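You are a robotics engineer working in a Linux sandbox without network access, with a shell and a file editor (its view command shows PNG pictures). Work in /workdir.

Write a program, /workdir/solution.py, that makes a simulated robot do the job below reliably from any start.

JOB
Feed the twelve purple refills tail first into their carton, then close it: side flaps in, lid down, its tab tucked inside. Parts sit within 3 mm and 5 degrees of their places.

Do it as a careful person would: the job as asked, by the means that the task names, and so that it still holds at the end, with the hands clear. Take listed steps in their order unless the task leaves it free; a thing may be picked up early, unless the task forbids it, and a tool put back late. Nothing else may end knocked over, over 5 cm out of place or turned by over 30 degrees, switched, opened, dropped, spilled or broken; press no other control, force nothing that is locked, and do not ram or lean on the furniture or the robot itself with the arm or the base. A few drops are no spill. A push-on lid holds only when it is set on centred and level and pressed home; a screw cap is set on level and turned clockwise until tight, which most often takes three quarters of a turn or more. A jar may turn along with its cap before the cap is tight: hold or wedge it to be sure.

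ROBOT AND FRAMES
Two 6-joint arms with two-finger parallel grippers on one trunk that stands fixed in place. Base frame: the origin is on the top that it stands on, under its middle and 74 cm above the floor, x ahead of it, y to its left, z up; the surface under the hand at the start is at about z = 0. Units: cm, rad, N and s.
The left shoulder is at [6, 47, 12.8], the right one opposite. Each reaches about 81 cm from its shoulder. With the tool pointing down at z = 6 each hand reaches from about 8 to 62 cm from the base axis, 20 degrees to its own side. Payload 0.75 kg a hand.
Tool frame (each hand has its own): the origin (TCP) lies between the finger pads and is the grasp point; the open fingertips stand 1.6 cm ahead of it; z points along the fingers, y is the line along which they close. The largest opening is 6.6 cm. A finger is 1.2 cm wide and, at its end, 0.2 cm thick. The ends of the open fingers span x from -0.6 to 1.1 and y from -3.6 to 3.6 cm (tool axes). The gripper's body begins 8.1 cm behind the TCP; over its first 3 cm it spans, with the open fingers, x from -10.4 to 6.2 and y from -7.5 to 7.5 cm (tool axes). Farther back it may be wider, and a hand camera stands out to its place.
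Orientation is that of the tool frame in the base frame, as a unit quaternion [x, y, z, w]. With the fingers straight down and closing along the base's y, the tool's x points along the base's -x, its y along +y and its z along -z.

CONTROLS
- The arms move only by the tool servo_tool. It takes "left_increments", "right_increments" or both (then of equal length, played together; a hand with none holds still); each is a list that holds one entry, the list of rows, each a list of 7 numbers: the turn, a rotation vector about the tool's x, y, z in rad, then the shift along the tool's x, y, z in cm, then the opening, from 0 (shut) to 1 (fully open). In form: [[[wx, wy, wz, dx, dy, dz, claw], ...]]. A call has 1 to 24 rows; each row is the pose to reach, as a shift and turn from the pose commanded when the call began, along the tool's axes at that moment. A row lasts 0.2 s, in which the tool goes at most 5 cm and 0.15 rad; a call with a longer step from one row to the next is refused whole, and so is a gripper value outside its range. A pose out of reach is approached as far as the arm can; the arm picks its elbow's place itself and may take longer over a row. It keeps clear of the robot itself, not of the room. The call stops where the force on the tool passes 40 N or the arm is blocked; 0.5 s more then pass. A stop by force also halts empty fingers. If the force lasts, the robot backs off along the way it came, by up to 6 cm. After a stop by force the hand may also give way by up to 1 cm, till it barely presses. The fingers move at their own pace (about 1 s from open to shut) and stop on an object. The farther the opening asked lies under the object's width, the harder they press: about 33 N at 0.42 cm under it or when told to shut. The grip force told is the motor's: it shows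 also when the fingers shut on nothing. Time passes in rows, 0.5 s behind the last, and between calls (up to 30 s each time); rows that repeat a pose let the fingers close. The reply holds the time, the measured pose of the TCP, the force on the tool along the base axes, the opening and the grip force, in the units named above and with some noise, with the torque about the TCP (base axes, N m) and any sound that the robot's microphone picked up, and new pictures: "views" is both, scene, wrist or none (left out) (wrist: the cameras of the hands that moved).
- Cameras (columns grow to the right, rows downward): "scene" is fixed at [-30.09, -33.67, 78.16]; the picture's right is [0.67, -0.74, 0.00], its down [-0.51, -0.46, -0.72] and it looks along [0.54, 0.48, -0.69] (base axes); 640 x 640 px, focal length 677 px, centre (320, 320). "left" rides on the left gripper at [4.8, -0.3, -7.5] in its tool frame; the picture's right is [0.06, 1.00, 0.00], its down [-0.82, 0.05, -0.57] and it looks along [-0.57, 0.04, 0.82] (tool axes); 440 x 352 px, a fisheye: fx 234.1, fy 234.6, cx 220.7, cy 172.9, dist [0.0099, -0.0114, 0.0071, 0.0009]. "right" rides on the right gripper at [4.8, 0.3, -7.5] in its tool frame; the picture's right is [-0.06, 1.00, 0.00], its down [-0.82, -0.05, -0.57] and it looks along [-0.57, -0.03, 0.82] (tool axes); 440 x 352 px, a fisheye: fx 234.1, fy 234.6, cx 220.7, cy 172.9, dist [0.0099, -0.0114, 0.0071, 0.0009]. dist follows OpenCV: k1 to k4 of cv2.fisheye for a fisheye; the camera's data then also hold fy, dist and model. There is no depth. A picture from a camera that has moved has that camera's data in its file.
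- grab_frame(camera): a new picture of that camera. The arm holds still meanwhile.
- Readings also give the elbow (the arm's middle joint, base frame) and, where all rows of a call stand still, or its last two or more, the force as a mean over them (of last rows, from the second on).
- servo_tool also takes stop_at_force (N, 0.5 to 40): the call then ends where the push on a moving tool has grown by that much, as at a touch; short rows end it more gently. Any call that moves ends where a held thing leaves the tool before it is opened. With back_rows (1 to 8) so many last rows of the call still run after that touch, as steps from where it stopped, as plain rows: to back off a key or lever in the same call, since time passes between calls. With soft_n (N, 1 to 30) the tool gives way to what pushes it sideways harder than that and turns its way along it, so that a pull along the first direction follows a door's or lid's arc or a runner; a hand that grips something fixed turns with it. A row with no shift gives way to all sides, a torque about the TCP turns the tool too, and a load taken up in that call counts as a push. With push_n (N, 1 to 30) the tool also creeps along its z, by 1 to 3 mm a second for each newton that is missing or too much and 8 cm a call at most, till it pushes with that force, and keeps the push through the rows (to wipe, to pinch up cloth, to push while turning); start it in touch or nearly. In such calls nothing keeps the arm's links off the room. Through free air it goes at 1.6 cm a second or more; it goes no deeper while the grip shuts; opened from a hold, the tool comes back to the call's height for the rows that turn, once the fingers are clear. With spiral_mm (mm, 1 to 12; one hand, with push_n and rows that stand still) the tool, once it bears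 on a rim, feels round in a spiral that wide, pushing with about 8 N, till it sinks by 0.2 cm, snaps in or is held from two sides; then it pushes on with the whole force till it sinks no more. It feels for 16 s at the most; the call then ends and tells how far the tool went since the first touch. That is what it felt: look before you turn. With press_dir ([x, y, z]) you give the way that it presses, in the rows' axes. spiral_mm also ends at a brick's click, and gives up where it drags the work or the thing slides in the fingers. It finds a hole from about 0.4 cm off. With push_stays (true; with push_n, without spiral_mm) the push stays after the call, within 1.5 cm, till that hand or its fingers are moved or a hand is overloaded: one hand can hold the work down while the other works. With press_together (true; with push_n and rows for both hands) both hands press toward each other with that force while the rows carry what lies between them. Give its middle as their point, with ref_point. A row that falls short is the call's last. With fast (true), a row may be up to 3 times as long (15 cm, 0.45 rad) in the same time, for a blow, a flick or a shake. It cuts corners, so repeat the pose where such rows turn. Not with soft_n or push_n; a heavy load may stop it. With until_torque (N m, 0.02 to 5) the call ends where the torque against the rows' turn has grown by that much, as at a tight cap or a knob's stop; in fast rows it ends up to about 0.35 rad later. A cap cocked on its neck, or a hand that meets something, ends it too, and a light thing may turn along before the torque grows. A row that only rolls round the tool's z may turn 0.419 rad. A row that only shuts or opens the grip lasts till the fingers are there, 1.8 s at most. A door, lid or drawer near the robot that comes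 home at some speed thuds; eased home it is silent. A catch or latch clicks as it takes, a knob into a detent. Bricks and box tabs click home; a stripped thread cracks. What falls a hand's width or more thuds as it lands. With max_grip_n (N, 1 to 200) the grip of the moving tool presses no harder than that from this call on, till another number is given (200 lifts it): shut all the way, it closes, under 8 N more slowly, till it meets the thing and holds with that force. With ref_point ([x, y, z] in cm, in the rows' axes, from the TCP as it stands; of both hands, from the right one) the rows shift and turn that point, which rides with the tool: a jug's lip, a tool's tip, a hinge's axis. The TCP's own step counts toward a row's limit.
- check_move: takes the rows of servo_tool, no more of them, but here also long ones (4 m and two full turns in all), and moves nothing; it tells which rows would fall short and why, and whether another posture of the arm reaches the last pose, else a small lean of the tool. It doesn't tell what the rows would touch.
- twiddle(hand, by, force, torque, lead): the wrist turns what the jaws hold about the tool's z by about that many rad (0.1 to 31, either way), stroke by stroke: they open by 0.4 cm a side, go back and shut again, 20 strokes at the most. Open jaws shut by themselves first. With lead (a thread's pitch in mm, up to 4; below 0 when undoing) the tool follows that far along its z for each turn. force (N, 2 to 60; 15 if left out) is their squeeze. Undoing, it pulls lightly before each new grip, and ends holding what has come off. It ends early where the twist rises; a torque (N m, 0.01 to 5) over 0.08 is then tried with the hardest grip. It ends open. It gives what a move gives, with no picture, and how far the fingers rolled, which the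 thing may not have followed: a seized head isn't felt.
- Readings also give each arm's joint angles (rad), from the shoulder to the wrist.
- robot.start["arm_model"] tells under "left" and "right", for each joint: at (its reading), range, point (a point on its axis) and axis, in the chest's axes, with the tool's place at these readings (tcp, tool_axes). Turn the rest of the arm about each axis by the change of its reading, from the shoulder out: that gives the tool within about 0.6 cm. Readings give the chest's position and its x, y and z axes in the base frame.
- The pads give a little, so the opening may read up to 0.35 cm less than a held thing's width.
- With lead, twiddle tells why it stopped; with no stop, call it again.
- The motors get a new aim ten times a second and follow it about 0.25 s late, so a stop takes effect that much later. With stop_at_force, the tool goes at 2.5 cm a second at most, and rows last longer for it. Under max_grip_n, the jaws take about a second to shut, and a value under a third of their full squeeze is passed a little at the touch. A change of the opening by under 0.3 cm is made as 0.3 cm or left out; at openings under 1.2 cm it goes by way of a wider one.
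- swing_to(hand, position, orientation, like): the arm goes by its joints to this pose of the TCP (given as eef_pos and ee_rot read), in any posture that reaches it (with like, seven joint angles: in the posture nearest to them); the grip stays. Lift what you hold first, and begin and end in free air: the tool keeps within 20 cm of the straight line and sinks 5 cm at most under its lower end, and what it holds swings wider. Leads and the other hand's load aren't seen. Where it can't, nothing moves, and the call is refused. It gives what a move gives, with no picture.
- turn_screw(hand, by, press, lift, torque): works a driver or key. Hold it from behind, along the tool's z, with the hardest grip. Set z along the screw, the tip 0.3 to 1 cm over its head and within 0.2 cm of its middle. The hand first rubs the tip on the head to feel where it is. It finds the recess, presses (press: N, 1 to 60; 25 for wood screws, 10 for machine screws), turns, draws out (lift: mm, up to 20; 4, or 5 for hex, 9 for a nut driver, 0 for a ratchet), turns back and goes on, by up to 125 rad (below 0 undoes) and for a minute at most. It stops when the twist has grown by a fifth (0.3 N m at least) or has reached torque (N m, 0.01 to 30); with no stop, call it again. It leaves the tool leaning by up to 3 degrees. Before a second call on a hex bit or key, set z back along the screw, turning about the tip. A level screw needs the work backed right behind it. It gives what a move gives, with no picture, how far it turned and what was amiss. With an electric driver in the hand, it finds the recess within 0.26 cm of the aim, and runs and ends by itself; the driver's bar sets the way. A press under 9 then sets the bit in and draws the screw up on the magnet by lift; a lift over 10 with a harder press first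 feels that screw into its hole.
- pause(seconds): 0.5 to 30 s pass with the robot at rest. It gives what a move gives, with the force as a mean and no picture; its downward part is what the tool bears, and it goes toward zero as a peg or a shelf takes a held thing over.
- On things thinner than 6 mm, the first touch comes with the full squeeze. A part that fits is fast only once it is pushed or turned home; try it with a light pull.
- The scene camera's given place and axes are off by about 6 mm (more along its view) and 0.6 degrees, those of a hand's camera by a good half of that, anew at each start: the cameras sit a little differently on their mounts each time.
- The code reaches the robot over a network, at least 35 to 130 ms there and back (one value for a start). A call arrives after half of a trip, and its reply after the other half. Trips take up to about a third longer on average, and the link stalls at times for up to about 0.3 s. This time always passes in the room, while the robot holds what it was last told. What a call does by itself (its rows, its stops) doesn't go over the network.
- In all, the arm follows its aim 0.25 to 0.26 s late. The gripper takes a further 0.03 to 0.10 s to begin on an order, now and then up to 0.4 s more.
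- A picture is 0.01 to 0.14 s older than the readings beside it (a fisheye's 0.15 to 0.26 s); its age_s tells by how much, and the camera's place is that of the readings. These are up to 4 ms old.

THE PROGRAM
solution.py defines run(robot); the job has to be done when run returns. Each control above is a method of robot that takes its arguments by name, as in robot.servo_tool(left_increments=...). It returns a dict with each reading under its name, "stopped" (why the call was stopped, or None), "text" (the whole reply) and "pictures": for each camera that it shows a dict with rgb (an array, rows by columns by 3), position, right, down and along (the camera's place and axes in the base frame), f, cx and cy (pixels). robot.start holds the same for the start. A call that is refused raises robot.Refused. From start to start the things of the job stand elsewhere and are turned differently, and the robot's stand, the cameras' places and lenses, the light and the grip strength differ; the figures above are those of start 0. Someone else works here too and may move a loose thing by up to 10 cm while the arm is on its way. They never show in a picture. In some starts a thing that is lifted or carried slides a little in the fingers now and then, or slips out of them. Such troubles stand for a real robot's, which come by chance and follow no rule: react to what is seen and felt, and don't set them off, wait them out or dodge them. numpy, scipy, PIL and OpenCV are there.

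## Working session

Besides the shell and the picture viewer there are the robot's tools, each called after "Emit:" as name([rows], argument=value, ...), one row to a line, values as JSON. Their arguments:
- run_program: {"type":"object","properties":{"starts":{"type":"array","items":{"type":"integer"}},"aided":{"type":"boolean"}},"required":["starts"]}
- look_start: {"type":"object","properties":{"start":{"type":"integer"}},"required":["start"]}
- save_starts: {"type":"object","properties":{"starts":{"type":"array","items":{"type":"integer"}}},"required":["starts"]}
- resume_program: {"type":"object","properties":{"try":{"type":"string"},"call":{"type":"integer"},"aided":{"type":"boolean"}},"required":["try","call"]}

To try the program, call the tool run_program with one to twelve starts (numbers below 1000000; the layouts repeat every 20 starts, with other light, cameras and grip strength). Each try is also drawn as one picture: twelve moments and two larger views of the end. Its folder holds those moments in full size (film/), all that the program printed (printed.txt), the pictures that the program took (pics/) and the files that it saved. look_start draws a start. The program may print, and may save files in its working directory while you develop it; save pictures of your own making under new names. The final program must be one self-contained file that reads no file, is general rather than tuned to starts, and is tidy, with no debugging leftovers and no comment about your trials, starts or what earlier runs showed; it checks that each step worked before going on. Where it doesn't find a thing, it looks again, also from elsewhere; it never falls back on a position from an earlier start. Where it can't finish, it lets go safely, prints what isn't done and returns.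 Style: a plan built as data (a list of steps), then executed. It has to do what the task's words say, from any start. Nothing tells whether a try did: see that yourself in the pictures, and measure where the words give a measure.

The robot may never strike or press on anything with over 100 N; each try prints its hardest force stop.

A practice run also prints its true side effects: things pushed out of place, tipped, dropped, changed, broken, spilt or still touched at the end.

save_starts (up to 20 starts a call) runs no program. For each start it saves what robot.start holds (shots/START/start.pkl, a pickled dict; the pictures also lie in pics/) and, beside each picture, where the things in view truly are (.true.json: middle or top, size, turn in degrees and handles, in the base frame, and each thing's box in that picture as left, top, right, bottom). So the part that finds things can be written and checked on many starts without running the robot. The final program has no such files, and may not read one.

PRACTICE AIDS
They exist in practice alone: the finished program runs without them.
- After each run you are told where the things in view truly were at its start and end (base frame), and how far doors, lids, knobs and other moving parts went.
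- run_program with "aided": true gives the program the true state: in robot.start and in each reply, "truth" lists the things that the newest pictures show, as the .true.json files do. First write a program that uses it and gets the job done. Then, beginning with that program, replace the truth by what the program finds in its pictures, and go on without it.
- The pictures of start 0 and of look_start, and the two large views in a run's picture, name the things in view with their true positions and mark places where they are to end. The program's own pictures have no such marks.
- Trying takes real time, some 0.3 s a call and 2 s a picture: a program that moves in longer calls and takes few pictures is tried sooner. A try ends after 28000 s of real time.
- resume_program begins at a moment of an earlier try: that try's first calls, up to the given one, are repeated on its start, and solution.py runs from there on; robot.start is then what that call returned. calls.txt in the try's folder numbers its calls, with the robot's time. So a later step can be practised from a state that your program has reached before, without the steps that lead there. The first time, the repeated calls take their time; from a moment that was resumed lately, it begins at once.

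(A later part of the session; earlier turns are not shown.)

```bash
cd /workdir; cat src/c_arm.py
```

```text
# ---------------------------------------------------------------- the arms

OPENING = 6.6
# A finger's outline as its hand's camera sees it, wide open, in the tool frame.
FINGER = np.array([[1.852, 5.299, -3.171], [0.858, 3.332, 1.637], [-0.105, 3.286, 1.532], [-2.067, 3.772, -4.5]])
TIP = np.array([-0.1, 0, 1.55])            # the lowest corner of the shut fingers
POSTURE = [0.8, -0.4, 0, 2.0, 0.5, 0.9, 2.3]
DEAD_BAND = np.array([4, 8, 5.5, 3.5, 3.5, 3.5]) * 1e-3   # rad that a joint trails its aim by friction
SAG = 1.0                  # by which a hand hangs under its aim


class Trouble(Exception):
    """A step could not be done."""


class Dropped(Trouble):
    """The refill has left the fingers."""


def fit_fingers(given, brightness):
    """A hand camera laid onto the outline of its open fingers, and the share of the worse one that matches."""
    points, tangents = [], []
    for side in (1, -1):
        corners = FINGER * [1, side, 1]
        for i, (first, last, count) in enumerate([(0.05, 0.92, 14), (0.25, 0.75, 5), (0.04, 0.95, 24)]):
            edge = corners[i + 1] - corners[i]
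            points += [corners[i] + t * edge for t in np.linspace(first, last, count)]
            tangents += [side * unit(edge)] * count
    points, tangents = np.array(points), np.array(tangents)
    stiffness = np.diag(1 / np.array([0.9, 0.9, 1.2, 0.0105, 0.0105, 0.0105]) ** 2)
    strain = np.zeros(6)
    for reach in (20, 12, 6, 3, 2):
        camera = given.nudged(strain)
        uv, n, _ = camera.normals(points, tangents)
        offset, rise = steepest_rise(np.sqrt(brightness), uv, n, reach)
        good = rise > 0.3 * np.median(rise)
        step, rest = robust_step(camera.slopes(points[good], n[good]), offset[good],
                                 max(0.5, reach / 5), stiffness, strain)
        strain = strain + step
    good[good] = abs(rest) < 0.7
    return given.nudged(strain), good.reshape(2, -1).mean(1).min()


def past_fingers(mount, width):
    """1 where a hand's camera sees past its own fingers, else 0."""
    height, breadth = mount.rgb.shape[:2]
    free = np.ones((height, breadth), np.uint8)
    for side, far in ((1, breadth + 50), (-1, -50)):
        a, b, c, d = (FINGER - [0, (OPENING - width) / 2, 0]) * [1, side, 1]
        uv = mount.project([a, (a + b) / 2, b, c, d, d + 0.45 * (d - c)])
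        corners = np.vstack([[far, uv[0, 1] - 12], uv[0] - [0, 10], uv[1:],
                             [uv[-1, 0], height + 50], [far, height + 50]])
        cv2.fillPoly(free, [np.round(corners).astype(np.int32)], 0)
    return cv2.erode(free, np.ones((9, 9), np.uint8)).astype(np.float32)


class Offsets:
    """How far a hand truly is from its readings (a shift and a turn, base frame).

    This is a smooth function of the hand's pose, learnt from all its pictures as a Gaussian
    process. The board may drift meanwhile; its age counts how far it may have done so.
    """

    SPREAD = np.diag(np.array([1.2, 1.2, 1.2, 0.05, 0.05, 0.05]) ** 2)
    DRIFT = np.diag(np.array([0.01, 0.01, 0, 0, 0, 0.0002]) ** 2)

    def __init__(self):
        self.seen, self.firmness, self.pull = np.zeros((0, 13)), [], []
        self.weights, self.gain = np.zeros(0), np.zeros((0, 0))

    @staticmethod
    def key(p, R, age):
        return np.r_[p / 40, R.ravel() / 1.8, age][None]

    def kernel(self, a, b):
        d = cdist(a[:, :12], b[:, :12])
        smooth = 1 + np.exp(-d * d / 2) + 0.003 * np.exp(-3 * d)
        return np.kron(smooth, self.SPREAD) + np.kron(np.minimum.outer(a[:, 12], b[:, 12]), self.DRIFT)

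    def mean(self, key):
        return self.kernel(key, self.seen) @ self.weights

    def doubt(self, key):
        k = self.kernel(key, self.seen)
        return self.kernel(key, key) - k @ self.gain @ k.T

    def learn(self, key, offset, firmness):
        """Takes in the offset that a picture gave when weighed against what was known."""
        self.pull.append(firmness @ offset + np.linalg.solve(self.doubt(key), offset - self.mean(key)))
        self.firmness.append(firmness)
        self.seen = np.vstack([self.seen, key])
        firm = block_diag(*self.firmness)
        inverse = np.linalg.inv(np.eye(len(firm)) + firm @ self.kernel(self.seen, self.seen))
        self.weights, self.gain = inverse @ np.concatenate(self.pull), inverse @ firm


class Arm:
    """One arm, steered in the board's frame. Its camera tells how far the readings are off."""

    def __init__(self, cell, name):
        self.cell, self.name = cell, name
        self.side = 1 if name == "left" else -1
        start = cell.robot.start
        self.model = {key: np.array(value) for key, value in start["arm_model"][name].items()}
        camera, (p, R) = Camera(start["pictures"][name]), self.reading()
        self.given = self.mount = camera.at(R.T @ (camera.p - p), R.T @ camera.R)
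        self.brightest = blurred(camera.rgb).mean(2)
        self.offsets = Offsets()
        self.aim, self.slack, self.opening = self.reading(), np.zeros(6), OPENING
        self.meant = None          # where the last move led, had nothing held the tool back
        self.load = None

    def reading(self):
        state = self.cell.state
        return (np.array(state[self.name + "_eef_pos"], float),
                Rotation.from_quat(state[self.name + "_ee_rot"]).as_matrix())

    def width(self):
        return self.cell.state[self.name + "_grip_width"]

    def joints(self):
        return np.array(self.cell.state[self.name + "_joint angles"], float)

    def pose(self):
        """Where the tool truly is on the board."""
        p, R = self.reading()
        offset = self.offsets.mean(Offsets.key(p, R, self.cell.age))
        return self.cell.axes.T @ (p + offset[:3] - self.cell.origin), self.cell.axes.T @ turn(offset[3:]) @ R

    def as_read(self, p, R):
        """What the readings are where the tool truly is at this pose on the board."""
        true = read = self.cell.origin + self.cell.axes @ p, self.cell.axes @ R
        for _ in range(3):
            offset = self.offsets.mean(Offsets.key(*read, self.cell.age))
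            read = true[0] - offset[:3], turn(-offset[3:]) @ true[1]
        return read

    def tilted(self, tilt, roll=0.0):
        """Fingers closing along x, leaning by tilt toward this arm, their ends swung to +x by roll."""
        s, c = np.sin(np.radians(tilt)), np.cos(np.radians(tilt))
        return turn([0, -np.radians(roll), 0]) @ axes([0, -self.side * s, -c], [0, -self.side * c, s])

    def jacobian(self, joints):
        model, R, t, lines = self.model, np.eye(3), np.zeros(3), []
        for axis, point, angle in zip(model["axis"], model["point"], joints - model["at"]):
            lines.append((R @ axis, R @ point + t))
            step = turn(axis * angle)
            t, R = t + R @ (point - step @ point), R @ step
        tcp = R @ model["tcp"] + t
        return np.array([np.r_[np.cross(a, tcp - o), a] for a, o in lines if a.any()]).T

    def aims(self, start, way, speed, least=1):
        """Aims that lead the tool from start (as read) along the way, each joint's friction allowed for."""
        joints = self.joints()
        driven = self.model["axis"].any(1)
        p, R = start
        lead, lead_turn, slack = self.aim[0] - p, self.aim[1] @ R.T, self.slack
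        for goal, goal_R in (self.as_read(*pose) for pose in way):
            step = np.r_[goal - p, turn_of(goal_R @ R.T)]
            count = max(least, int(max(np.linalg.norm(step[:3]) / speed, np.linalg.norm(step[3:]) / 0.1)) + 1)
            for _ in range(count):
                p, R = p + step[:3] / count, turn(step[3:] / count) @ R
                J = self.jacobian(joints)
                change = np.linalg.lstsq(J, step / count, rcond=1e-4)[0]
                joints[driven] += change
                slack = np.where(abs(change) * count > 0.001, DEAD_BAND * np.sign(change), slack)
                extra = J @ (slack - self.slack)
                yield p + lead + extra[:3], turn(extra[3:]) @ lead_turn @ R, slack

    def play(self, aims, openings=None, **options):
        """Sends the aims, with an opening in cm for each; False where card sliding off a finger cut that short."""
        steps = list(zip(aims, openings or [self.opening] * len(aims)))
        for i in range(0, len(steps), 24):
            p0, R0 = self.aim
            part = steps[i:i + 24]
            rows = [np.r_[turn_of(R0.T @ R), R0.T @ (p - p0), opening / OPENING].tolist() for (p, R, _), opening in part]
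            stopped = self.cell.call("servo_tool", **{self.name + "_increments": [rows]}, **options)["stopped"]
            (p, R, self.slack), self.opening = part[-1]
            self.aim = self.reading() if stopped else (p, R)
            if stopped:
                self.meant = self.pose()
                if "held thing" not in stopped:
                    raise Trouble(stopped)
                if self.load is not None:
                    raise Dropped("the refill has slipped out")
                arm = self.cell.arms["left" if "left hand" in stopped else "right"]
                arm.aim = p, R = arm.reading()
                arm.play([(p + [0, 0, SAG], R, arm.slack)] * 2)
                return False
        return True

    def move(self, *way, speed=2.5, opening=None, **options):
        """Goes through the poses (position, axes) at speed cm a row."""
        if opening is not None:
            self.opening = opening
        aims = list(self.aims(self.reading(), way, speed))
        self.meant = way[-1]
        if not self.play(aims + aims[-1:], **options):
            self.move(way[-1], speed=speed)

    def glide(self, pose, opening=0.0, pressing=False, **options):
        """Goes slowly to the pose, the opening in step. A pressing tool does not make up for its lag."""
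        aims = list(self.aims(self.as_read(*self.meant) if pressing else self.reading(), [pose], 1.0, 6))
        openings = np.linspace(self.opening, opening, len(aims) + 1)[1:].tolist()
        self.meant = pose
        if not self.play(aims + aims[-1:], openings + [opening], **options):
            self.move(pose, speed=0.5)

    def miss(self, pose):
        """How far the tool is from the pose, in cm, a turn counted at 15 cm from it."""
        p, R = self.pose()
        return max(np.linalg.norm(p - pose[0]), 15 * np.linalg.norm(turn_of(pose[1] @ R.T)))

    def settle(self, pose, within=0.12, tries=3):
        for _ in range(tries):
            if self.miss(pose) < within:
                break
            self.move(pose, speed=1.5)
        self.meant = pose

    def creep(self, point, goal):
        """Edges a point of the tool frame to an x and y by shoulder and elbow, which slip least."""
        for _ in range(16):
            p, R = self.pose()
            gap = goal - (p + R @ point)[:2]
            if abs(gap).max() < 0.07:
                break
            J = self.jacobian(self.joints())[:, [0, 2]]
            motion = self.cell.axes.T @ (J[:3] + np.cross(J[3:].T, self.reading()[1] @ point).T)
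            change = np.linalg.solve(motion[:2], gap)
            change = np.where(abs(change) > 0.001, np.clip(change, -0.003, 0.003), 0)
            slack = self.slack.copy()
            slack[[0, 2]] = np.where(change, DEAD_BAND[[0, 2]] * np.sign(change), slack[[0, 2]])
            step = J @ (change + 0.3 * (slack - self.slack)[[0, 2]])
            self.play([(self.aim[0] + step[:3], turn(step[3:]) @ self.aim[1], slack)] * 2)

    def grip(self, opening, rows=4, **options):
        self.opening = opening
        self.play([(*self.aim, self.slack)] * rows, **options)

    def swing(self, pose):
        p, R = self.as_read(*pose)
        self.cell.call("swing_to", hand=self.name, position=p.tolist(), like=POSTURE,
                       orientation=Rotation.from_matrix(R).as_quat().tolist())
        self.cell.call("pause", seconds=1)
        self.aim, self.slack = (p, R), np.zeros(6)

    def calibrate(self):
        """Finds how the camera sits on the hand. Only the fingers stay dark in all pictures."""
        self.brightest = np.maximum(self.brightest, blurred(self.camera().rgb).mean(2))
        self.mount, match = fit_fingers(self.given, self.brightest)
        if match < 0.7:
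            raise Trouble(f"the {self.name} hand's camera does not make out its fingers")

    def camera(self):
        """A new picture, placed on the board by the readings."""
        p, R = self.pose()
        return Camera(self.cell.picture(self.name)).at(p + R @ self.mount.p, R @ self.mount.R)

    def locate(self):
        """Corrects the readings by a picture of the board; returns the camera, or None."""
        cell, guess = self.cell, self.camera()
        p, R = self.reading()
        key, free = Offsets.key(p, R, cell.age), past_fingers(self.mount, self.width())
        to_nudge = np.kron(np.eye(2), cell.axes.T)
        to_nudge[:3, 3:] = cell.axes.T @ np.cross(np.eye(3), R @ self.mount.p).T
        doubt = to_nudge @ self.offsets.doubt(key) @ to_nudge.T
        span = min(9, int(np.degrees(3 * np.sqrt(doubt.diagonal()[3:].max()))))
        start = aim(guess, cell.slots, free, span) if span > 1 else guess
        camera, match, firmness = fit_board(start, cell.slots, free, guess, EDGE_NOISE ** 2 * np.linalg.inv(doubt))
        if match < 0.6:
            return None
        true_R = cell.axes @ camera.R @ self.mount.R.T
        offset = np.r_[cell.origin + cell.axes @ camera.p - true_R @ self.mount.p - p, turn_of(true_R @ R.T)]
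        self.offsets.learn(key, offset, to_nudge.T @ firmness @ to_nudge / EDGE_NOISE ** 2)
        cell.age += 1
        return camera

    def look(self):
        """Like locate, for places where the hand must not go on unless it has seen the board."""
        camera = self.locate() or self.locate()
        if camera is None:
            raise Trouble(f"the {self.name} hand's camera does not find the board")
        return camera


class Cell:
    """The robot, its newest readings and what is known of the board."""

    def __init__(self, robot):
        self.robot, self.state = robot, dict(robot.start)
        self.origin, self.axes, self.view = np.zeros(3), np.eye(3), None
        self.slots, self.age = list(SLOTS), 0
        self.arms = {name: Arm(self, name) for name in ("left", "right")}

    def call(self, control, **arguments):
        reply = getattr(self.robot, control)(**arguments)
        self.state.update(reply)
        return reply

    def picture(self, camera):
        return self.call("grab_frame", camera=camera)["pictures"][camera]

    def survey(self):
        """A new scene picture placed in the board's frame, which follows the board where that has moved."""
        camera, known = Camera(self.picture("scene")), self.view
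        view = find_board(camera, self.slots, known)
        if view is None:
            return known and camera.at(known.p, known.R)
        ends = np.array([[0, 22, 6], [0, -22, 6]])
        moved = known is not None and abs(view.project(ends) - known.project(ends)).max() > 2.5
        if known is None or moved:
            self.view, (self.origin, self.axes) = view, board_frame(camera, view)
        if moved:
            self.age += 2500
            raise Trouble("the board has moved")
        return view
```

```bash
cd /workdir; cat src/d_job.py
```

```text
# ---------------------------------------------------------------- getting ready

STEEP, FLAT = 40, 68       # degrees by which the fingers lean from straight down


def steep(arm, x, y, z):
    """A pose with y counted toward the arm's own side."""
    return np.array([x, y * arm.side, z], float), arm.tilted(STEEP)


def park(arm):
    arm.move(steep(arm, 0, 25, 29), opening=OPENING)


def find_work(cell, attempt):
    if cell.survey() is None:
        for arm in cell.arms.values():
            arm.move((np.array([30 - 6 * attempt, arm.side * (26 + 6 * attempt), 36]), arm.pose()[1]))
        raise Trouble("the board is not in view")


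def take_posture(cell, attempt):
    """Brings each hand over its own racks, in the posture in which it works."""
    for arm in cell.arms.values():
        p, R = arm.pose()
        arm.move((np.array([8, arm.side * max(22, abs(p[1])), 33]), R))
    for arm in cell.arms.values():
        view = steep(arm, 0, 20 - 3 * attempt, 30 + attempt)
        arm.swing(view)
        arm.calibrate()
        arm.locate()
        arm.settle(view, 0.3)
        arm.look()
    for arm in cell.arms.values():
        park(arm)


def learn_offsets(cell, attempt, hand):
    """Looks at the board from where the hand will let a refill go, and from where it will hold one up."""
    arm = cell.arms[hand]
    arm.move(steep(arm, 0, 10, 29), steep(arm, -1, -1, 27))
    arm.look()
    arm.move(steep(arm, -1, -1, 38.5))
    arm.look()
    park(arm)


# ---------------------------------------------------------------- the refills

GRASP = 18.0               # the height at which a refill is taken from its rack
CARRY = 22.8               # the height at which a refill's tail travels
LEAN = 2.1                 # degrees by which a refill is set down leaning toward the hinge


class Load:
    """A refill that hangs by its head in an arm's fingers: its tail and its axis in the tool frame."""

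    def __init__(self, arm, slot):
        self.arm, self.slot = arm, slot
        p, R = arm.pose()
        self.tail = R.T @ (np.array([*slot, SLOT_FOOT]) - p) * [1, 0, 1]
        self.up = unit(R[2] * [1, 0, 1])

    def where(self):
        p, R = self.arm.pose()
        return p + R @ self.tail, R @ self.up

    def pose(self, tail, lean=0.0):
        R = turn([0, np.radians(lean), 0]) @ axes([0, 0, 1], [0, 1, 0]) @ axes(self.up, self.arm.tilted(STEEP)[1]).T
        return np.asarray(tail, float) - R @ self.tail, R

    def bring(self, goal, within, tries, speed, lean=0.0):
        for _ in range(tries):
            tail, up = self.where()
            if (abs(tail - goal) < within).all() and abs(up[:2] - [np.radians(lean), 0]).max() < 0.011:
                break
            self.arm.move(self.pose(goal, lean), speed=speed)

    def inspect(self, view):
        """Checks in a scene picture that the refill is there and hangs as it was taken."""
        tail, up = self.where()
        angle = swing_of(view, tail + LENGTH * up, up)
        if angle is None and self.arm.width() < 0.08:
            raise Dropped("the fingers hold no refill")
        if angle is not None and abs(angle) > np.radians(3.5):
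            swung = turn(self.arm.pose()[1][0] * [0, angle, 0])
            self.tail, self.up = swung @ self.tail, swung @ self.up
            raise Trouble("the refill has swung in the fingers")


def pick(arm):
    """Draws the outermost refill on the arm's side out of its rack."""
    slot = next((slot for slot in arm.cell.slots if slot[1] * arm.side > 0), None)
    if slot is None:
        raise Trouble("no refill is left in the racks on this side")
    x, y = slot[0], abs(slot[1])
    over, head = steep(arm, x, y + 0.6, 22.3), steep(arm, x, y + 0.6, GRASP)
    arm.move(steep(arm, x, y, 26), over, opening=2.6)
    arm.cell.survey()
    arm.look()
    arm.settle(over, 0.3, 1)
    arm.move(head, speed=1.2)
    arm.settle(head, 0.15, 2)
    arm.look()
    arm.grip(0, 5)
    arm.load = Load(arm, slot)
    arm.cell.slots.remove(slot)
    p, R = arm.pose()
    arm.move((p + [0, 0, 6], R), speed=1.2)


def enter(load, x, y):
    """Carries the refill over the flap, and dips its tail into the mouth at x and y."""
    arm = load.arm
    here = load.where()[0]
    arm.move(load.pose([*here[:2], CARRY]))
    arm.move(load.pose([x, np.clip(here[1], -7, 7), CARRY]), load.pose([x, y, CARRY]))
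    arm.move(load.pose([x, y, RIM + 1.4]), speed=1)
    view = arm.cell.survey()
    arm.look()
    load.inspect(view)
    load.bring([x, y, RIM + 0.8], [0.15, 0.2, 0.6], 6, 1)
    arm.move(load.pose([x, y, RIM - 1.8]), speed=0.5)
    if load.where()[0][2] > RIM - 1.1:
        arm.move(load.pose(load.where()[0] - [0, 0, 0.8]), speed=0.5)
    if load.where()[0][2] > RIM - 1.0:
        raise Trouble("the refill's tail has caught at the mouth")


def lower(load, x, y, height):
    """Slides the refill down in front of the others, and sets its tail over x and y."""
    arm = load.arm
    mouth, low, out = load.where()[0][0], max(x - 0.4, -2.1), np.sign(y)
    middle = mouth + (low - mouth) * (0.5 if low < mouth else 0.3)
    arm.move(load.pose([mouth, 0.9 * out, 17]), load.pose([middle, 1.05 * out, 14], 0.5),
             load.pose([low, 1.1 * out, 8], 1.3), load.pose([low, 1.1 * out, height + 0.9], LEAN), speed=0.8)
    arm.locate()
    load.bring([max(x - 0.25, -2.1), 1.1 * out, height], [0.25, 0.2, 0.3], 3, 0.4, LEAN)
    if load.where()[0][2] > height + 1:
        raise Trouble("the refill does not slide down")
    arm.creep(load.tail, [x, y])


def let_go(arm, tight):
    """Opens a little and draws off. A refill that a tight place holds up is taken again and pushed down."""
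    arm.load = None
    arm.grip(0.8)
    p, R = arm.pose()
    if tight:
        arm.grip(0)
        arm.move((p - [0, 0, 0.9], R), speed=0.5)
        arm.grip(0.8)
    arm.move((p + [0, 0, 2.5], R), speed=1)
    arm.move(steep(arm, 0.3, 0, 26), opening=5.3)
    arm.locate()
    arm.move(steep(arm, 0, 12, 27))


def feed(cell, attempt, hand, mouth, place, height):
    """One refill from its rack to its place, which is in the row across from the hand."""
    arm = cell.arms[hand]
    for other in cell.arms.values():
        if other is not arm and abs(other.pose()[0][1]) < 22:
            park(other)
    try:
        if arm.load is None:
            pick(arm)
        enter(arm.load, max(mouth - 0.3 * attempt, -1.8), -0.6 * arm.side)
    except Dropped:
        cell.slots.insert(0, arm.load.slot)
        arm.load = None
        raise
    with suppress(Dropped):        # from here on, it can only fall into the carton
        lower(arm.load, place, -1.22 * arm.side, height)
    let_go(arm, tight=place < -1.9)


# ---------------------------------------------------------------- the closure

PINCH = 4.45               # the opening that stands the tab upright under the lid


def fingertip(arm, R, x, y, height, opening):
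    """The pose that has the front finger's lowest corner at x and y, and that high over the rim."""
    across = R[:, 1] * np.sign(R[0, 1])
    return np.array([x, y * arm.side, RIM + height]) + across * opening / 2 - R @ TIP, R


def flat(arm, x, y, height, opening=0.0, twist=10):
    """Fingers that come from the side, twisted so that the back one is the higher."""
    return fingertip(arm, arm.tilted(FLAT) @ turn([0, 0, np.radians(twist) * arm.side]), x, y, height, opening)


def astride(arm, x, height, opening, roll):
    """Fingers astride the lid, rolled so that the back one reaches down to the carton's wall."""
    return fingertip(arm, arm.tilted(STEEP, -roll), x, 0, height, opening)


def stand_by(arm):
    arm.move((np.array([0, 14 * arm.side, 27]), arm.tilted(FLAT)), opening=OPENING)


def view_from_above(arm):
    arm.move(steep(arm, 0, -1, 27), opening=OPENING)
    return arm.look()


def fold_flap(cell, attempt, hand, x, opening, twist):
    """Sweeps the flap on the hand's side inward with the front finger, which stays on it."""
    arm = cell.arms[hand]
    stand_by(arm)
    cell.survey()
    arm.look()
    arm.move(flat(arm, -3, 6, 2, OPENING, twist))
    arm.locate()
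    outside, bent, down = (flat(arm, x, y, height, opening, twist) for y, height in ((5, 1.3), (2.3, 1.3), (1.4, 0.55)))
    arm.move(outside, opening=opening)
    arm.locate()
    arm.settle(outside)
    arm.move(bent, speed=0.5)
    arm.move(down, speed=0.5)
    arm.locate()
    arm.settle(down)
    if np.linalg.norm(arm.pose()[0] - down[0]) > 0.7:
        raise Trouble("the finger has not got onto the flap")


def meet_lid(arm):
    """Comes from behind the half-shut lid and leans on it."""
    arm.move(flat(arm, 1.9, 4, 3.4), opening=0)
    arm.move(flat(arm, 1.7, 1.2, 3.3))
    arm.settle(flat(arm, 1.7, 1.2, 3.3))
    arm.glide(flat(arm, 0.1, 1.2, 2.3), pressing=True)


def lid_under(arm):
    """The angle, in degrees, of a lid that leans against the arm's fingertips."""
    p, R = arm.pose()
    x, _, z = p + R @ TIP
    return np.degrees(np.arctan2(z - RIM - 0.33, 2.65 - x))


def press_lid(arm, depth):
    """Presses until the lid lies flat, and takes the hand away."""
    for extra in (0, 0.5, 1):
        arm.glide(flat(arm, -1.2, 1.2, depth - extra), pressing=True)
        if lid_under(arm) < 1.8:
            break
    arm.glide(flat(arm, -1.2, 1.2, 3), pressing=True)
    stand_by(arm)


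def lower_lid(cell, attempt):
    """The left hand's back finger draws the lid over the flaps; the right hand then presses it flat."""
    left, right = cell.arms.values()
    for x, opening, twist in ((-0.6, 4.0, 20), (-0.7, 3.0, 24), (-0.9, 2.1, 24)):
        left.glide(flat(left, x, 1.4, 0.55, opening, twist), opening)
    right.move(flat(right, -0.9, 2.8, 0.9), speed=0.5)
    right.move(flat(right, -0.9, 5, 1.5), speed=1)
    meet_lid(right)
    left.move(flat(left, -0.9, 3, 0.8, 2.8, 24), opening=2.8, speed=0.5)
    left.move(flat(left, -1.2, 5.5, 1.2, 2.8, 24), speed=1)
    right.glide(flat(right, -0.7, 1.2, 1.4), pressing=True)
    press_lid(right, 0.1)
    left.move(steep(left, 0, 7, 27))
    camera = view_from_above(left)
    if lid_angle(camera) > 62 or flap_shows(camera, 1) or flap_shows(camera, -1):
        raise Trouble("the lid does not lie over both flaps")


def hold_lid(arm, height):
    """Holds the lid ajar under the fingertips."""
    arm.move(flat(arm, -3, 6, 3.4, OPENING), opening=OPENING)
    arm.locate()
    meet_lid(arm)
    arm.glide(flat(arm, -0.8, 1.2, height), pressing=True)
    arm.locate()
    arm.settle(flat(arm, -0.8, 1.2, height))


def pinch_tab(arm, holder, overlap):
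    """Squeezes gently from the tab's edge to the back wall, while the holder lets the crease rise.

    The front finger reaches down past a straight tab's edge by overlap, so that its pad takes it.
    """
    above = astride(arm, -3.65, 3.8, OPENING, 15)
    arm.move((above[0] + [0, 4 * arm.side, 0.6], above[1]))
    arm.locate()
    arm.move(above)
    arm.locate()
    arm.settle(above)
    lid = np.radians(lid_under(holder))
    height = np.clip(LID * np.sin(lid) + TAB * np.sin(lid - 0.21) - overlap, 0.5, 1.3)
    beside = astride(arm, -3.55, height, OPENING, 15)
    arm.move(beside, speed=0.8)
    arm.locate()
    arm.settle(beside)
    arm.glide(astride(arm, -2.85, height - 0.15, 5.4, 15), 5.4, pressing=True, max_grip_n=5)
    arm.glide(astride(arm, -2.3, 0.6, PINCH, 13), PINCH, pressing=True)
    for _ in range(4):
        if arm.width() > PINCH + 0.3 and lid_under(holder) < 28:
            p, R = holder.pose()
            holder.move((p + [0, 0, 0.3], R), speed=0.3)
            arm.grip(PINCH, 6)
    if arm.width() > PINCH + 0.3:
        raise Trouble("the tab does not fold")
    arm.glide(astride(arm, -2.1, 0.35, PINCH, 11), PINCH, max_grip_n=1.5)


def sink_tab(arm, pincher):
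    """Lowers the lid until the pinched tab has entered behind the front wall; the pinch then lets go."""
    if lid_under(arm) > 31:
        raise Trouble("the lid stands too high to be pressed")
    arm.glide(flat(arm, -1.0, 1.2, 0.3))
    if lid_under(arm) > 14:
        pincher.grip(PINCH + 0.32)
        arm.glide(flat(arm, -1.0, 1.2, 0), pressing=True)
    if lid_under(arm) > 16:
        raise Trouble("the lid does not go down")
    pincher.glide(astride(pincher, -2.5, 1.5, 5.4, 12), 5.4, pressing=True)
    pincher.move(steep(pincher, 0, 4, 26), opening=OPENING, max_grip_n=200)


def tuck_tab(cell, attempt):
    """The right hand holds the lid ajar, the left pinches the tab under, and the right presses both home."""
    left, right = cell.arms.values()
    height, overlap = (1.4, 0.5) if attempt % 4 == 0 else (1.5, 0.9)     # a tab that was bent before hangs lower
    tucked = attempt > 0 and lid_angle(view_from_above(left)) < 8
    left.move(steep(left, 0, 12, 28), opening=OPENING)
    cell.survey()
    hold_lid(right, height)
    if not tucked:
        pinch_tab(left, right, overlap)
        sink_tab(right, left)
    press_lid(right, -0.3)
    cell.call("pause", seconds=2)
    if lid_angle(view_from_above(left)) > 8:
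        raise Trouble("the lid springs open, so its tab is not inside")


def clear_hands(cell, attempt):
    for arm in cell.arms.values():
        park(arm)


# ---------------------------------------------------------------- the plan

Step = namedtuple("Step", "words action arguments tries")

# The carton fills from the hinge forward, the two rows taking turns to go first.
# Each refill: the hand, the x at which it enters, the x of its tail, and the height it is let go at.
REFILLS = [(("left", "right", "right", "left")[n % 4], min(-0.2, 0.22 - 0.17 * n),
            min(1.0, 1.15 - 0.59 * (n // 2) - 0.2 * (n % 2)), 5.6 if n < 4 else 5.1) for n in range(12)]

PLAN = [
    Step("find the board", find_work, (), 4),
    Step("bring the hands over the racks", take_posture, (), 3),
    Step("sight the carton with the left hand", learn_offsets, ("left",), 3),
    Step("sight the carton with the right hand", learn_offsets, ("right",), 3),
    *(Step(f"feed refill {n + 1}", feed, refill, 5) for n, refill in enumerate(REFILLS)),
    Step("fold in the right flap", fold_flap, ("right", -0.9, 0.0, 10), 3),
    Step("fold in the left flap", fold_flap, ("left", -0.6, OPENING, 16), 3),
    Step("bring the lid down", lower_lid, (), 1),
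    Step("tuck in the tab", tuck_tab, (), 8),
    Step("clear the hands", clear_hands, (), 2),
]


def withdraw(arm):
    """Lifts the hand straight up, clear of the work; an empty hand first loosens its fingers."""
    p, R = arm.pose()
    if arm.load is None:
        arm.grip(min(OPENING, arm.width() + 1), max_grip_n=200)
        lifted = p + [0, 0, max(0.0, 27 - p[2])]
        arm.move((lifted, R), (lifted + [0, 5 * arm.side * (abs(p[1]) < 10), 0], R), speed=1)
    else:
        arm.move((p + [0, 0, max(0.0, CARRY - arm.load.where()[0][2])], R), speed=1)


def put_back(arm):
    """Stands the refill in hand in its rack again."""
    load = arm.load
    here, (x, y) = load.where()[0], load.slot
    arm.move(*(load.pose([*spot, CARRY]) for spot in ((-1, here[1]), (-1, 7 * arm.side), (x, y))))
    arm.move(load.pose([x, y, 7]), speed=1.2)
    arm.creep(load.tail, [x, y])
    arm.move(load.pose([x, y, SLOT_FOOT + 0.5]), speed=0.5)
    arm.load = None
    withdraw(arm)


def carry_out(cell, step):
    """Tries a step until it has worked; False where it never does."""
    for attempt in range(step.tries):
        try:
            step.action(cell, attempt, *step.arguments)
            return True
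        except (Trouble, cell.robot.Refused) as trouble:
            print(f"{step.words}: {trouble}")
        for arm in reversed(cell.arms.values()):
            if arm.name in step.arguments or not step.arguments:
                with suppress(Trouble, cell.robot.Refused):
                    withdraw(arm)
    return False


def run(robot):
    cell = Cell(robot)
    for number, step in enumerate(PLAN):
        if not carry_out(cell, step):
            for arm in cell.arms.values():
                with suppress(Trouble, robot.Refused):
                    withdraw(arm)
                    if arm.load is not None:
                        put_back(arm)
            print("Not done:", "; ".join(left.words for left in PLAN[number:]))
            return
    print("Done: twelve refills are in the carton, and it is closed.")
```

```bash
cd /workdir; cat src/z_dbg.py src/y_fill.py fs.py tv.py st.sh; wc src/s_state.py
```

```text
# ---- development hooks
import pickle,sys,zlib,base64
np.set_printoptions(precision=2,suppress=True,linewidth=170)
class D: n=0; truth=None; O=None; cell=None; step=''; S=None; first=0; last=99; keep=False; trace=True
def log(name,*a): print(*a,file=open(name+'.txt','a'))
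_call=Cell.call
def call(self,control,**a):
    r=_call(self,control,**a); D.n+=1; D.cell=self
    if D.O is None and self.robot.start.get('truth'):
        for t in self.robot.start['truth']:
            if t['name'].endswith('lid'): D.O=np.array([18.8,t['pivot'][1],0])
    if r.get('truth') and control=='grab_frame': D.truth=r['truth']
    if r.get('stopped') and not ('tuck' in D.step and 'held thing' in r['stopped']): print(f'[{D.n}] STOP',D.step,r['stopped'][:70])
    extra=[l for l in r.get('text','').split('\n') if not l.startswith(('clock','left_','right_','chest','left joints','right joints'))]
    if extra and control!='grab_frame': log('extra',D.n,D.step,extra)
    return r
Cell.call=call
def keep(arm,cam,tag):
    pickle.dump(dict(rgb=cam.rgb,p=cam.p,R=cam.R,f=cam.f,c=cam.c,k=cam.k,arm=arm.name,pose=arm.pose(),mount=(arm.mount.p,arm.mount.R),truth=D.truth,O=D.O,slots=list(arm.cell.slots)),open(f'{D.n:04d}_{arm.name[0]}_{tag}.pkl','wb'))
_locate=Arm.locate
def locate(self):
    p0,R0=self.pose(); cam=_locate(self); p,R=self.pose()
    log('locate',f'[{D.n}] {self.name[0]} {D.step}','LOST' if cam is None else '',p,'jump',p-p0,np.degrees(turn_of(R@R0.T)).round(1))
    return cam
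Arm.locate=locate
_above=view_from_above
def view_from_above(arm):
    cam=_above(arm); keep(arm,cam,'top'); log('close',D.n,'TOP %.1f'%lid_angle(cam),flap_shows(cam,1),flap_shows(cam,-1),parts()); return cam
def tips(a):
    p,R=a.pose(); c=R[:,1]*np.sign(R[0,1]); w=a.width()
    return 'F%s B%s w%.2f %.0fN'%((p+R@TIP-c*w/2)[[0,2]]-[0,RIM],(p+R@TIP+c*w/2)[[0,2]]-[0,RIM],w,a.cell.state[a.name+'_gripper_force']) if w>.3 else 'T%s'%((p+R@TIP)-[0,0,RIM])
def parts():
    if not D.truth: return ''
    d={t['name'][18:]:t for t in D.truth if 'now' in t}
    return ' '.join('%s %g'%(k[:3],v['now']) for k,v in sorted(d.items()))+(' %s'%(np.array(d['lid']['pivot'])-D.O).round(1)[:2] if 'lid' in d else '')
def inside():
    if not D.truth: return ''
    T=[(*(t['centre']-D.O),t['tilt']) for t in D.truth if 'refill' in t['name'] and 'carton' not in t['name'] and abs(t['centre'][1]-D.O[1])<4 and 'board' not in t['name']]
    return ' '.join('(%.1f %.1f|%g%s)'%(t[0],t[1],t[3],' HIGH%.1f'%t[2] if t[2]>10.7 else '') for t in sorted(T,key=lambda t:(t[1]>0,-t[0])))
_glide=Arm.glide
def glide(self,*a,**k):
    ok=_glide(self,*a,**k)
    if D.trace and D.O is not None: self.cell.picture('scene')
    log('close',D.n,self.name[0],sys._getframe(1).f_code.co_name,tips(self),parts()); return ok
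Arm.glide=glide
_grip=Arm.grip
def grip(self,*a,**k):
    ok=_grip(self,*a,**k)
    if 'tuck' in D.step and sys._getframe(1).f_code.co_name=='sink_tab':
        if D.trace and D.O is not None: self.cell.picture('scene')
        log('close',D.n,self.name[0],'loosen',tips(self),parts())
    return ok
Arm.grip=grip
_settle=Arm.settle
def settle(self,*a,**k):
    _settle(self,*a,**k)
    if 'tuck' in D.step and sys._getframe(1).f_code.co_name in('hold_lid','pinch_tab') and self.pose()[0][2]<23.5:
        if D.trace and D.O is not None: self.cell.picture('scene')
        log('close',D.n,self.name[0],'settled',tips(self),parts(),'est %.1f'%lid_under(self.cell.arms['right']))
Arm.settle=settle
_swing_of=swing_of
def swing_of(*a):
    r=_swing_of(*a); log('log',D.n,'swing',r if r is None else round(np.degrees(r),1)); return r
def held(load,tag):
    if not D.truth: return
    tail,up=load.where(); mid=tail+9*up
    T=[(np.array(t['centre'])-D.O,t['tilt']) for t in D.truth if t['name']=='purple ink refill']
    c,tilt=min(T,key=lambda t:np.linalg.norm(t[0]-mid))
    log('held',D.n,D.step,load.arm.name[0],tag,c-mid,tilt,'w %.2f %.0fN'%(load.arm.width(),load.arm.cell.state[load.arm.name+'_gripper_force']))
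_inspect=Load.inspect
def inspect(self,view):
    held(self,'mouth'); return _inspect(self,view)
Load.inspect=inspect
_creep=Arm.creep
def creep(self,*a):
    if self.load: held(self.load,'low')
    return _creep(self,*a)
Arm.creep=creep
def state_of(cell,number):
    cam=lambda c:{k:v for k,v in c.__dict__.items() if k!='rgb'}
    d=dict(cell=dict({k:v for k,v in cell.__dict__.items() if k not in('robot','state','arms')},view=cam(cell.view)),O=D.O,n=D.n,number=number,arms={h:dict({k:v for k,v in a.__dict__.items() if k not in('cell','mount','offsets','given','brightest')},
        mount=cam(a.mount),offsets=(a.offsets.seen,a.offsets.firmness,a.offsets.pull)) for h,a in cell.arms.items()})
    print('STATE',D.n,repr(base64.b85encode(zlib.compress(pickle.dumps(d)))),file=open(f'state_{number}_{D.n}.txt','w'))
def restore(robot,S):
    S=pickle.loads(zlib.decompress(base64.b85decode(S)))
    def cam(d): m=Camera.__new__(Camera); m.__dict__.update(d); m.rgb=np.zeros((352,440,3),np.uint8); return m
    cell=Cell.__new__(Cell); cell.robot=robot; cell.state=dict(robot.start); cell.__dict__.update(S['cell']); cell.view=cam(cell.view); cell.arms={}
    if 'left_eef_pos' not in robot.start: cell.state.update(robot.pause(seconds=.5))
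    D.n=S['n']; D.O=S['O']; D.first=S['number']
    for h,s in S['arms'].items():
        a=Arm.__new__(Arm); a.cell=cell; s=dict(s); a.mount=cam(s.pop('mount')); a.offsets=o=Offsets(); o.seen,o.firmness,o.pull=s.pop('offsets'); a.__dict__.update(s); cell.arms[h]=a
        firm=block_diag(*o.firmness); inv=np.linalg.inv(np.eye(len(firm))+firm@o.kernel(o.seen,o.seen)); o.weights,o.gain=inv@np.concatenate(o.pull),inv@firm
    return cell
_carry=carry_out
def carry_out(cell,step):
    number=PLAN.index(step)+D.first; D.step=step.words
    if number in (4,16,19): state_of(cell,number)
    ok=_carry(cell,step)
    if 4<=number: log('log',D.n,step.words,inside())
    return ok
_run=run
def run(robot):
    global Cell
    if D.S:
        cell=restore(robot,D.S); Cell=lambda robot:cell; del PLAN[:D.first]
    _run(robot); print(parts())
_enter=enter
def enter(load,x,y):
    _move=Arm.move; zs=[]
    def move(self,*a,**k): _move(self,*a,**k); zs.append(round(load.where()[0][2],1))
    Arm.move=move
    try: _enter(load,x,y)
    finally: Arm.move=_move; log('carry',D.step,load.arm.name[0],*zs)

# ---- fill study hooks
import json
_let_go=let_go
def dump(tag):
    if D.truth: log('truth',json.dumps(dict(tag=tag,n=D.n,O=D.O.tolist(),truth=D.truth)))
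def let_go(arm,*a,**k):
    arm.cell.picture(arm.name); p,R=arm.pose(); tail,up=arm.load.where() if arm.load else (p*0,p*0)
    log('release',D.step,arm.name[0],tail,np.degrees(up[:2])); dump('held '+D.step)
    _let_go(arm,*a,**k); dump(D.step)
def close_up(cell,attempt):
    arm=cell.arms['left']
    for y,z in ((-1,27),(0.5,24.5)):
        arm.move(steep(arm,-0.5,y,z+1.5),opening=5.3); arm.move(steep(arm,-0.5,y,z),speed=1); cell.call('pause',seconds=1)
        keep(arm,arm.look(),'fill'); dump('end')
    arm.move(steep(arm,0,0,27),steep(arm,0,12,27))
def fill_only():
    PLAN[16:]=[Step('look',close_up,(),1)]
def fill_and_close():
    PLAN.insert(16,Step('look',close_up,(),1))
import sys,json,numpy as np
def pack(j):
    O=np.array(j['O']); T=j['truth']; c=None; top=None
    for t in T:
        if t['name'].endswith('refill carton'): c=np.array(t['centre'])-O
        if t['name'].endswith('lid'): top=np.array(t['pivot'])-O-[2.1,0,0]
    R=[(*(np.array(t['centre'])-O),t['tilt'],(t['yaw']+360)%360-180) for t in T if t['name']=='purple ink refill' and abs(t['centre'][1]-O[1])<4]
    return c,top,sorted(R,key=lambda r:(r[1]>0,-r[0]))
def fmt(j):
    c,top,R=pack(j); f=lambda r:'%.1f,%.1f|%s%+d%s'%(r[0],abs(r[1]),'' if r[3]==90 else '%d'%r[3],r[4],'^%.1f'%(r[2]-10.5) if r[2]>10.7 else '')
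    return ('c%.1f,%.1f'%tuple(c[:2]) if c is not None else '')+(' t%.1f,%.1f'%tuple(top[:2]) if top is not None else '')+' L '+' '.join(f(r) for r in R if r[1]<0)+' R '+' '.join(f(r) for r in R if r[1]>=0)
if __name__=='__main__':
    mode=sys.argv[1]
    for d in sys.argv[2:]:
        J=[json.loads(l) for l in open(d+'/truth.txt')]; print(d[5:])
        if mode=='end': print(' ',fmt([j for j in J if j['tag']=='end'][-1]))
        else:
            rel={' '.join(l.split()[:3]):l.split(' ',3)[3].strip() for l in open(d+'/release.txt')}
            for j in J:
                if j['tag'].startswith('held'):
                    if mode=='held': print('   held',rel.get(j['tag'][5:]),[('%.1f,%.1f,%.1f|%d%+d'%r) for r in pack(j)[2] if r[2]>11])
                else: print(' ',j['tag'].replace('feed refill ',''),fmt(j))
exec(open('lib.py').read())
ims=[]
for f in sys.argv[1:]:
    d=load(f); c=d['cam']; im=ortho(c,[0,0,19.5],[0,-1,0],[-1,0,0],(-3,3),(-2.8,2.8),.0125).astype(float)
    im=(255*np.clip(im/np.percentile(im,97),0,1)**.7).astype(np.uint8)
    for x in range(-2,3): r=int((2.8-x)/.0125); cv2.line(im,(0,r),(12,r),(255,255,0),1)
    ims.append(label(im,f[5:-4]))
grid(ims,min(4,len(ims)))
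#!/bin/sh
# st.sh run stepnumber -> src/s_state.py ; prints the call number
f=$(ls /workdir/runs/$1/state_$2_*.txt); echo $f
sed 's/^STATE [0-9]* /D.S=/' $f > /workdir/src/s_state.py
    1     1 35720 src/s_state.py
```

Emit:
resume_program(try="054_start1021", call=427, aided=true)

```text
start 1021: the program ran to its end; ended at 660 s after 134 calls; force stops 0; side effects: none; picture: runs/055_start1021/film.png
truly, at the start (base frame, cm): purple ink refill middle [14.8, 14.0, 10.3], turned 180.0 degrees; purple ink refill middle [22.8, 14.0, 10.3], turned 180.0 degrees; purple ink refill middle [14.8, 18.5, 10.3], turned 180.0 degrees; purple ink refill middle [22.8, 18.5, 10.3], turned 180.0 degrees; purple ink refill middle [14.8, 23.0, 10.3], turned 180.0 degrees; purple ink refill middle [22.8, 23.0, 10.3], turned 180.0 degrees; purple ink refill middle [14.8, -13.0, 10.3], turned 180.0 degrees; purple ink refill middle [22.8, -13.0, 10.3], turned 180.0 degrees; purple ink refill middle [14.8, -17.5, 10.3], turned 180.0 degrees; purple ink refill middle [22.8, -17.5, 10.3], turned 180.0 degrees; purple ink refill middle [14.8, -22.0, 10.3], turned 180.0 degrees; purple ink refill middle [22.8, -22.0, 10.3], turned 180.0 degrees; purple ink carton tuck tab middle [23.4, 0.5, 24.1], turned to 12.0 degrees (shut 100.0, open 0.0); purple ink carton lid middle [22.0, 0.5, 21.7], turned to 122.0 degrees (shut 0.0, open 150.0); purple ink carton left flap middle [19.0, 3.6, 21.1], turned to 112.0 degrees (shut 0.0, open 140.0); purple ink carton right flap middle [19.0, -2.7, 21.0], turned to 118.0 degrees (shut 0.0, open 140.0)
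truly, at the end (base frame, cm): purple ink carton lid middle [18.9, 0.5, 20.3], turned to 0.0 degrees (shut 0.0, open 150.0); purple ink carton right flap middle [19.0, -1.1, 20.2], turned to 1.4 degrees (shut 0.0, open 140.0); purple ink carton tuck tab middle [16.7, 0.5, 19.7], turned to 85.2 degrees (shut 100.0, open 0.0); purple ink refill carton middle [18.8, 0.5, 10.7], turned -89.0 degrees; refill packing board middle [18.8, 0.5, 3.5], turned -90.0 degrees; refill carton leaflet middle [42.3, -3.3, 13.3], turned -80.0 degrees
truly, parts that move: purple ink carton tuck tab turns from 100 (shut) to 0 (open) degrees: 12 at the start, 11.9 to 100 on the way, 85.2 at the end; purple ink carton lid turns from 0 (shut) to 150 (open) degrees: 122 at the start, -0 to 125.1 on the way, 0 at the end; purple ink carton left flap turns from 0 (shut) to 140 (open) degrees: 112 at the start, 1.3 to 116.1 on the way, 1.4 at the end; purple ink carton right flap turns from 0 (shut) to 140 (open) degrees: 118 at the start, 1.3 to 118.1 on the way, 1.4 at the end
Done: twelve refills are in the carton, and it is closed.
lef 1.4 lid 0 rig 1.4 tuc 85.2 [2.1 0. ]
```

```bash
cd /workdir; touch runs/055_start1021/release.txt; python3 fs.py steps runs/055*; cat runs/055*/comb.txt; ls runs/055*; python3 tv.py runs/055*/*before.pkl runs/055*/*after.pkl
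```

```text
055_start1021
  before  t-0.1,0.1 L 1.9,1.0|-5 1.4,1.2|89-2 0.8,0.7|88-1 0.2,1.2|88+1 -0.4,1.1|86-2 -1.0,1.2|86+1 R 1.7,1.3|89+0 1.2,1.3|88-1 0.5,1.3|88+0 -0.1,1.3|87-1 -0.6,1.3|86-5 -1.2,1.2|85-9
  above  t-0.1,0.1 L 1.9,1.0|-5 1.4,1.2|89-2 0.8,0.7|88-1 0.2,1.2|88+1 -0.4,1.1|86-2 -1.0,1.2|86+1 R 1.7,1.3|89+0 1.2,1.3|88-1 0.5,1.3|88+0 -0.1,1.3|87-1 -0.6,1.3|86-5 -1.2,1.2|85-9
  down  t-0.1,0.1 L 1.9,1.0|-5 1.4,1.2|89-2 0.8,0.7|88-1 0.2,1.2|88+1 -0.4,1.1|86-2 -1.0,1.2|86+1 R 1.7,1.3|89+0 1.2,1.3|88-1 0.5,1.3|88+0 -0.1,1.3|87-1 -0.6,1.3|86-5 -1.2,1.2|85-9
  x0.9  t-0.1,0.1 L 1.9,1.0|-4 1.4,1.2|89-2 0.7,0.7|89-1 0.1,1.2|89+1 -0.6,1.1|87-2 -1.1,1.2|87+1 R 1.7,1.3|89-1 1.2,1.3|88-1 0.3,1.3|89+0 -0.2,1.3|88-1 -0.8,1.3|87-5 -1.4,1.2|86-9
  x0.5  t-0.1,0.1 L 1.9,1.0|-4 1.4,1.2|89-2 0.4,0.7|91+178 -0.2,1.2|-179 -0.8,1.1|89-2 -1.4,1.2|89+1 R 1.7,1.3|89-1 1.2,1.3|88-1 0.1,1.3|-180 -0.5,1.3|89-1 -1.0,1.3|89-5 -1.6,1.3|88-9
  x0.7  t-0.1,0.1 L 1.9,1.0|-4 1.4,1.2|89-2 0.4,0.7|91+179 -0.2,1.2|91-179 -1.0,1.1|+22 -1.6,1.2|+20 R 1.7,1.3|89-1 1.2,1.3|88-1 0.0,1.3|91-180 -0.6,1.3|+21 -1.2,1.3|+22 -2.0,1.3|+22
  up  t-0.1,0.1 L 1.9,1.0|-4 1.4,1.2|89-2 0.4,0.7|91+179 -0.2,1.2|91-179 -1.0,1.1|+22 -1.6,1.2|+20 R 1.7,1.3|89-1 1.2,1.3|88-1 0.0,1.3|91-180 -0.6,1.3|+21 -1.2,1.3|+22 -2.0,1.3|+22
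  after  t-0.1,0.1 L 1.9,1.0|-4 1.4,1.2|89-2 0.4,0.7|91+179 -0.2,1.2|91-179 -1.0,1.1|+22 -1.6,1.2|+20 R 1.7,1.3|89-1 1.2,1.3|88-1 0.0,1.3|91-180 -0.6,1.3|+21 -1.2,1.3|+22 -2.0,1.3|+22
  flap right  t-0.1,0.1 L 1.9,1.0|-2 1.4,1.2|89-2 0.5,0.7|+39 -0.2,1.2|+42 -1.0,1.1|+42 -1.6,1.2|+44 R 1.7,1.3|89-1 1.2,1.3|88-1 0.1,1.3|+148 -0.6,1.3|+42 -1.2,1.3|+36 -2.0,1.3|+54
  flap left  t-0.1,0.1 L 1.9,1.0|-3 1.4,1.2|89-3 0.5,0.7|+166 -0.2,1.2|+170 -1.0,1.1|+166 -1.6,1.2|+170 R 1.7,1.3|89-1 1.2,1.3|88-1 0.1,1.3|+161 -0.6,1.3|+167 -1.2,1.3|+164 -2.0,1.3|+162
  l lower_lid  t-0.1,0.1 L 1.9,1.0|+133 1.2,1.2|+11 0.5,0.7|+173 -0.2,1.2|+140 -1.0,1.1|+140 -1.6,1.2|+140 R 1.6,1.3|+156 1.0,1.3|+8 0.1,1.3|+154 -0.6,1.3|+140 -1.2,1.3|+141 -2.0,1.3|+159
  l lower_lid  t-0.1,0.1 L 1.9,1.0|+145 1.2,1.2|+144 0.5,0.7|+165 -0.2,1.2|+145 -1.0,1.1|+145 -1.6,1.2|+145 R 1.6,1.3|+145 0.9,1.3|+44 0.1,1.3|+145 -0.6,1.3|+145 -1.2,1.3|+145 -2.0,1.3|+144
  l lower_lid  t-0.4,0.1 L 1.1,1.0|96+176 0.5,1.1|95+178 -0.1,0.6|94-180 -0.7,1.2|94-180 -1.3,1.0|93+179 -1.8,1.2|92-180 R 0.8,1.3|95-180 0.3,1.3|94-180 -0.4,1.3|94-180 -1.0,1.3|93+179 -1.5,1.3|92+179 -2.1,1.3|91+179
  r meet_lid  t-0.5,0.1 L 1.0,1.0|97+177 0.4,1.2|96+178 -0.2,0.7|95+179 -0.8,1.2|95-180 -1.4,1.1|94+179 -1.9,1.2|93-180 R 0.8,1.3|96-180 0.2,1.3|95-180 -0.5,1.3|95-180 -1.1,1.3|94+179 -1.6,1.3|93+179 -2.1,1.3|92+179
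  r lower_lid c-0.2,0.1 t-0.4,0.1 L 1.0,1.0|96+176 0.4,1.2|95+177 -0.2,0.7|95+179 -0.8,1.2|94-180 -1.4,1.1|93+178 -1.9,1.2|93+179 R 0.8,1.3|96+179 0.3,1.3|95+179 -0.5,1.3|95+179 -1.0,1.3|94+178 -1.5,1.3|93+178
  r press_lid c0.0,0.0 t-0.0,0.0 L 1.2,1.0|95+175 0.6,1.2|94+176 0.0,0.7|94+179 -0.6,1.2|93-180 -1.2,1.1|92+179 -1.7,1.2|91-179 R 1.0,1.3|95+179 0.5,1.3|94+179 -0.3,1.3|94+179 -0.8,1.3|92+179 -1.4,1.3|92+178
  r press_lid c0.0,0.0 t-0.0,0.0 L 1.2,1.0|95+175 0.6,1.2|94+176 0.0,0.7|94+179 -0.6,1.2|93-180 -1.2,1.1|92+178 -1.7,1.2|91-180 R 1.0,1.3|95+179 0.5,1.3|94+179 -0.3,1.3|94+179 -0.8,1.3|92+178 -1.4,1.3|92+177
  peek c0.0,0.0 t-0.0,0.0 L 1.2,1.0|95+175 0.6,1.2|94+176 0.0,0.7|94+179 -0.6,1.2|93-180 -1.2,1.1|92+178 -1.7,1.2|91-180 R 1.0,1.3|95+179 0.5,1.3|94+179 -0.3,1.3|94+179 -0.8,1.3|92+178 -1.4,1.3|92+177
  peek  t-0.0,0.0 L 1.2,1.0|95+175 0.6,1.2|94+176 0.0,0.7|94+179 -0.6,1.2|93-180 -1.2,1.1|92+178 -1.7,1.2|91-180 R 1.0,1.3|95+179 0.5,1.3|94+179 -0.3,1.3|94+179 -0.8,1.3|92+178 -1.4,1.3|92+177 -1.9,1.3|+175
  r meet_lid c0.0,0.1 t-0.0,0.0 L 0.6,1.2|94+176 0.0,0.7|94+179 -0.6,1.2|93-180 -1.2,1.1|92+178 -1.7,1.2|91+179 R -0.3,1.3|94+179 -0.8,1.3|92+178 -1.4,1.3|92+177 -1.9,1.3|+174
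  r hold_lid c0.0,0.0 t-0.0,0.0 L 0.6,1.2|94+176 0.0,0.7|94+179 -0.6,1.2|93-180 -1.2,1.1|92+178 -1.7,1.2|91-180 R -0.3,1.3|94+179 -0.8,1.3|92+178 -1.4,1.3|92+177 -1.9,1.3|+176
  l pinch_tab c0.1,0.1 t0.1,0.1 L 0.6,1.2|94+173 0.1,0.7|93+176 -0.6,1.2|92+177 -1.2,1.1|91+171 R -0.3,1.3|93+176 -0.8,1.3|92+173
  l pinch_tab c0.1,0.0 t0.2,0.0 L 0.6,1.2|93+176 0.1,0.7|93-180 -0.5,1.2|92-176 -1.2,1.1|91-177 R -0.2,1.3|93-180 -0.8,1.3|91-179
  l pinch_tab c0.1,0.1 t0.2,0.1 L 0.6,1.1|94+167 0.0,0.6|93+169 -0.6,1.2|92+167 -1.2,1.0|91+155 R -0.3,1.4|93+169 -0.8,1.3|92+160
  r sink_tab c0.1,0.1 t0.2,0.3 L 0.6,1.1|93+157 0.0,0.6|93+157 -0.6,1.1|92+151 -1.2,1.0|91+128 R -0.3,1.4|93+156 -0.8,1.4|91+140
  r sink_tab c-0.1,0.2 t-0.3,0.4 L 0.4,1.0|95+159 -0.2,0.5|94+159 -0.8,1.1|93+156 -1.4,0.9|92+145 R -0.5,1.4|94+158 -1.0,1.4|93+150
  l sink_tab c0.0,0.0 t-0.2,0.0 L 1.2,1.3|-34 0.7,1.0|89-13 -0.1,1.3|89-3 -0.9,1.3|89-7 R 0.5,1.2|88-4 -0.2,1.0|88-10
  r press_lid c0.0,0.0 t-0.1,0.1 L 1.2,1.2|+5 0.7,1.0|89-4 0.0,1.2|88+3 -0.9,1.3|89+4 R 0.5,1.3|88+1 -0.1,1.1|88-4
  r press_lid c0.0,0.0 t-0.0,0.0 L 1.2,1.3|89-7 0.7,1.0|88-7 0.0,1.3|88-1 -0.8,1.3|89-1 R 0.5,1.3|88-1 -0.1,1.1|88-7
438 above [ 1.24 -1.41 20.2 ] [1.0, -0.4, -2.9]
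440 down [ 1.37 -1.42 19.47] [-0.2, -1.6, 3.6]
442 x0.9 [ 1.01 -1.42 19.23] [3.7, -7.6, 2.0]
444 x0.5 [ 0.54 -1.39 19.25] [3.8, -7.8, 1.1]
446 x0.7 [ 0.48 -1.4  19.26] [-3.3, 5.0, -0.4]
449 up [ 0.63 -1.35 20.16] [0.2, -1.0, -4.8]
0430_l_before.pkl
0453_l_after.pkl
0509_l_top.pkl
0511_l_top.pkl
0561_l_top.pkl
calls.txt
close.txt
comb.txt
extra.txt
film
film.png
locate.txt
log.txt
pics
printed.txt
release.txt
solution.py
state_16_427.txt
state_19_482.txt
truth.txt
```

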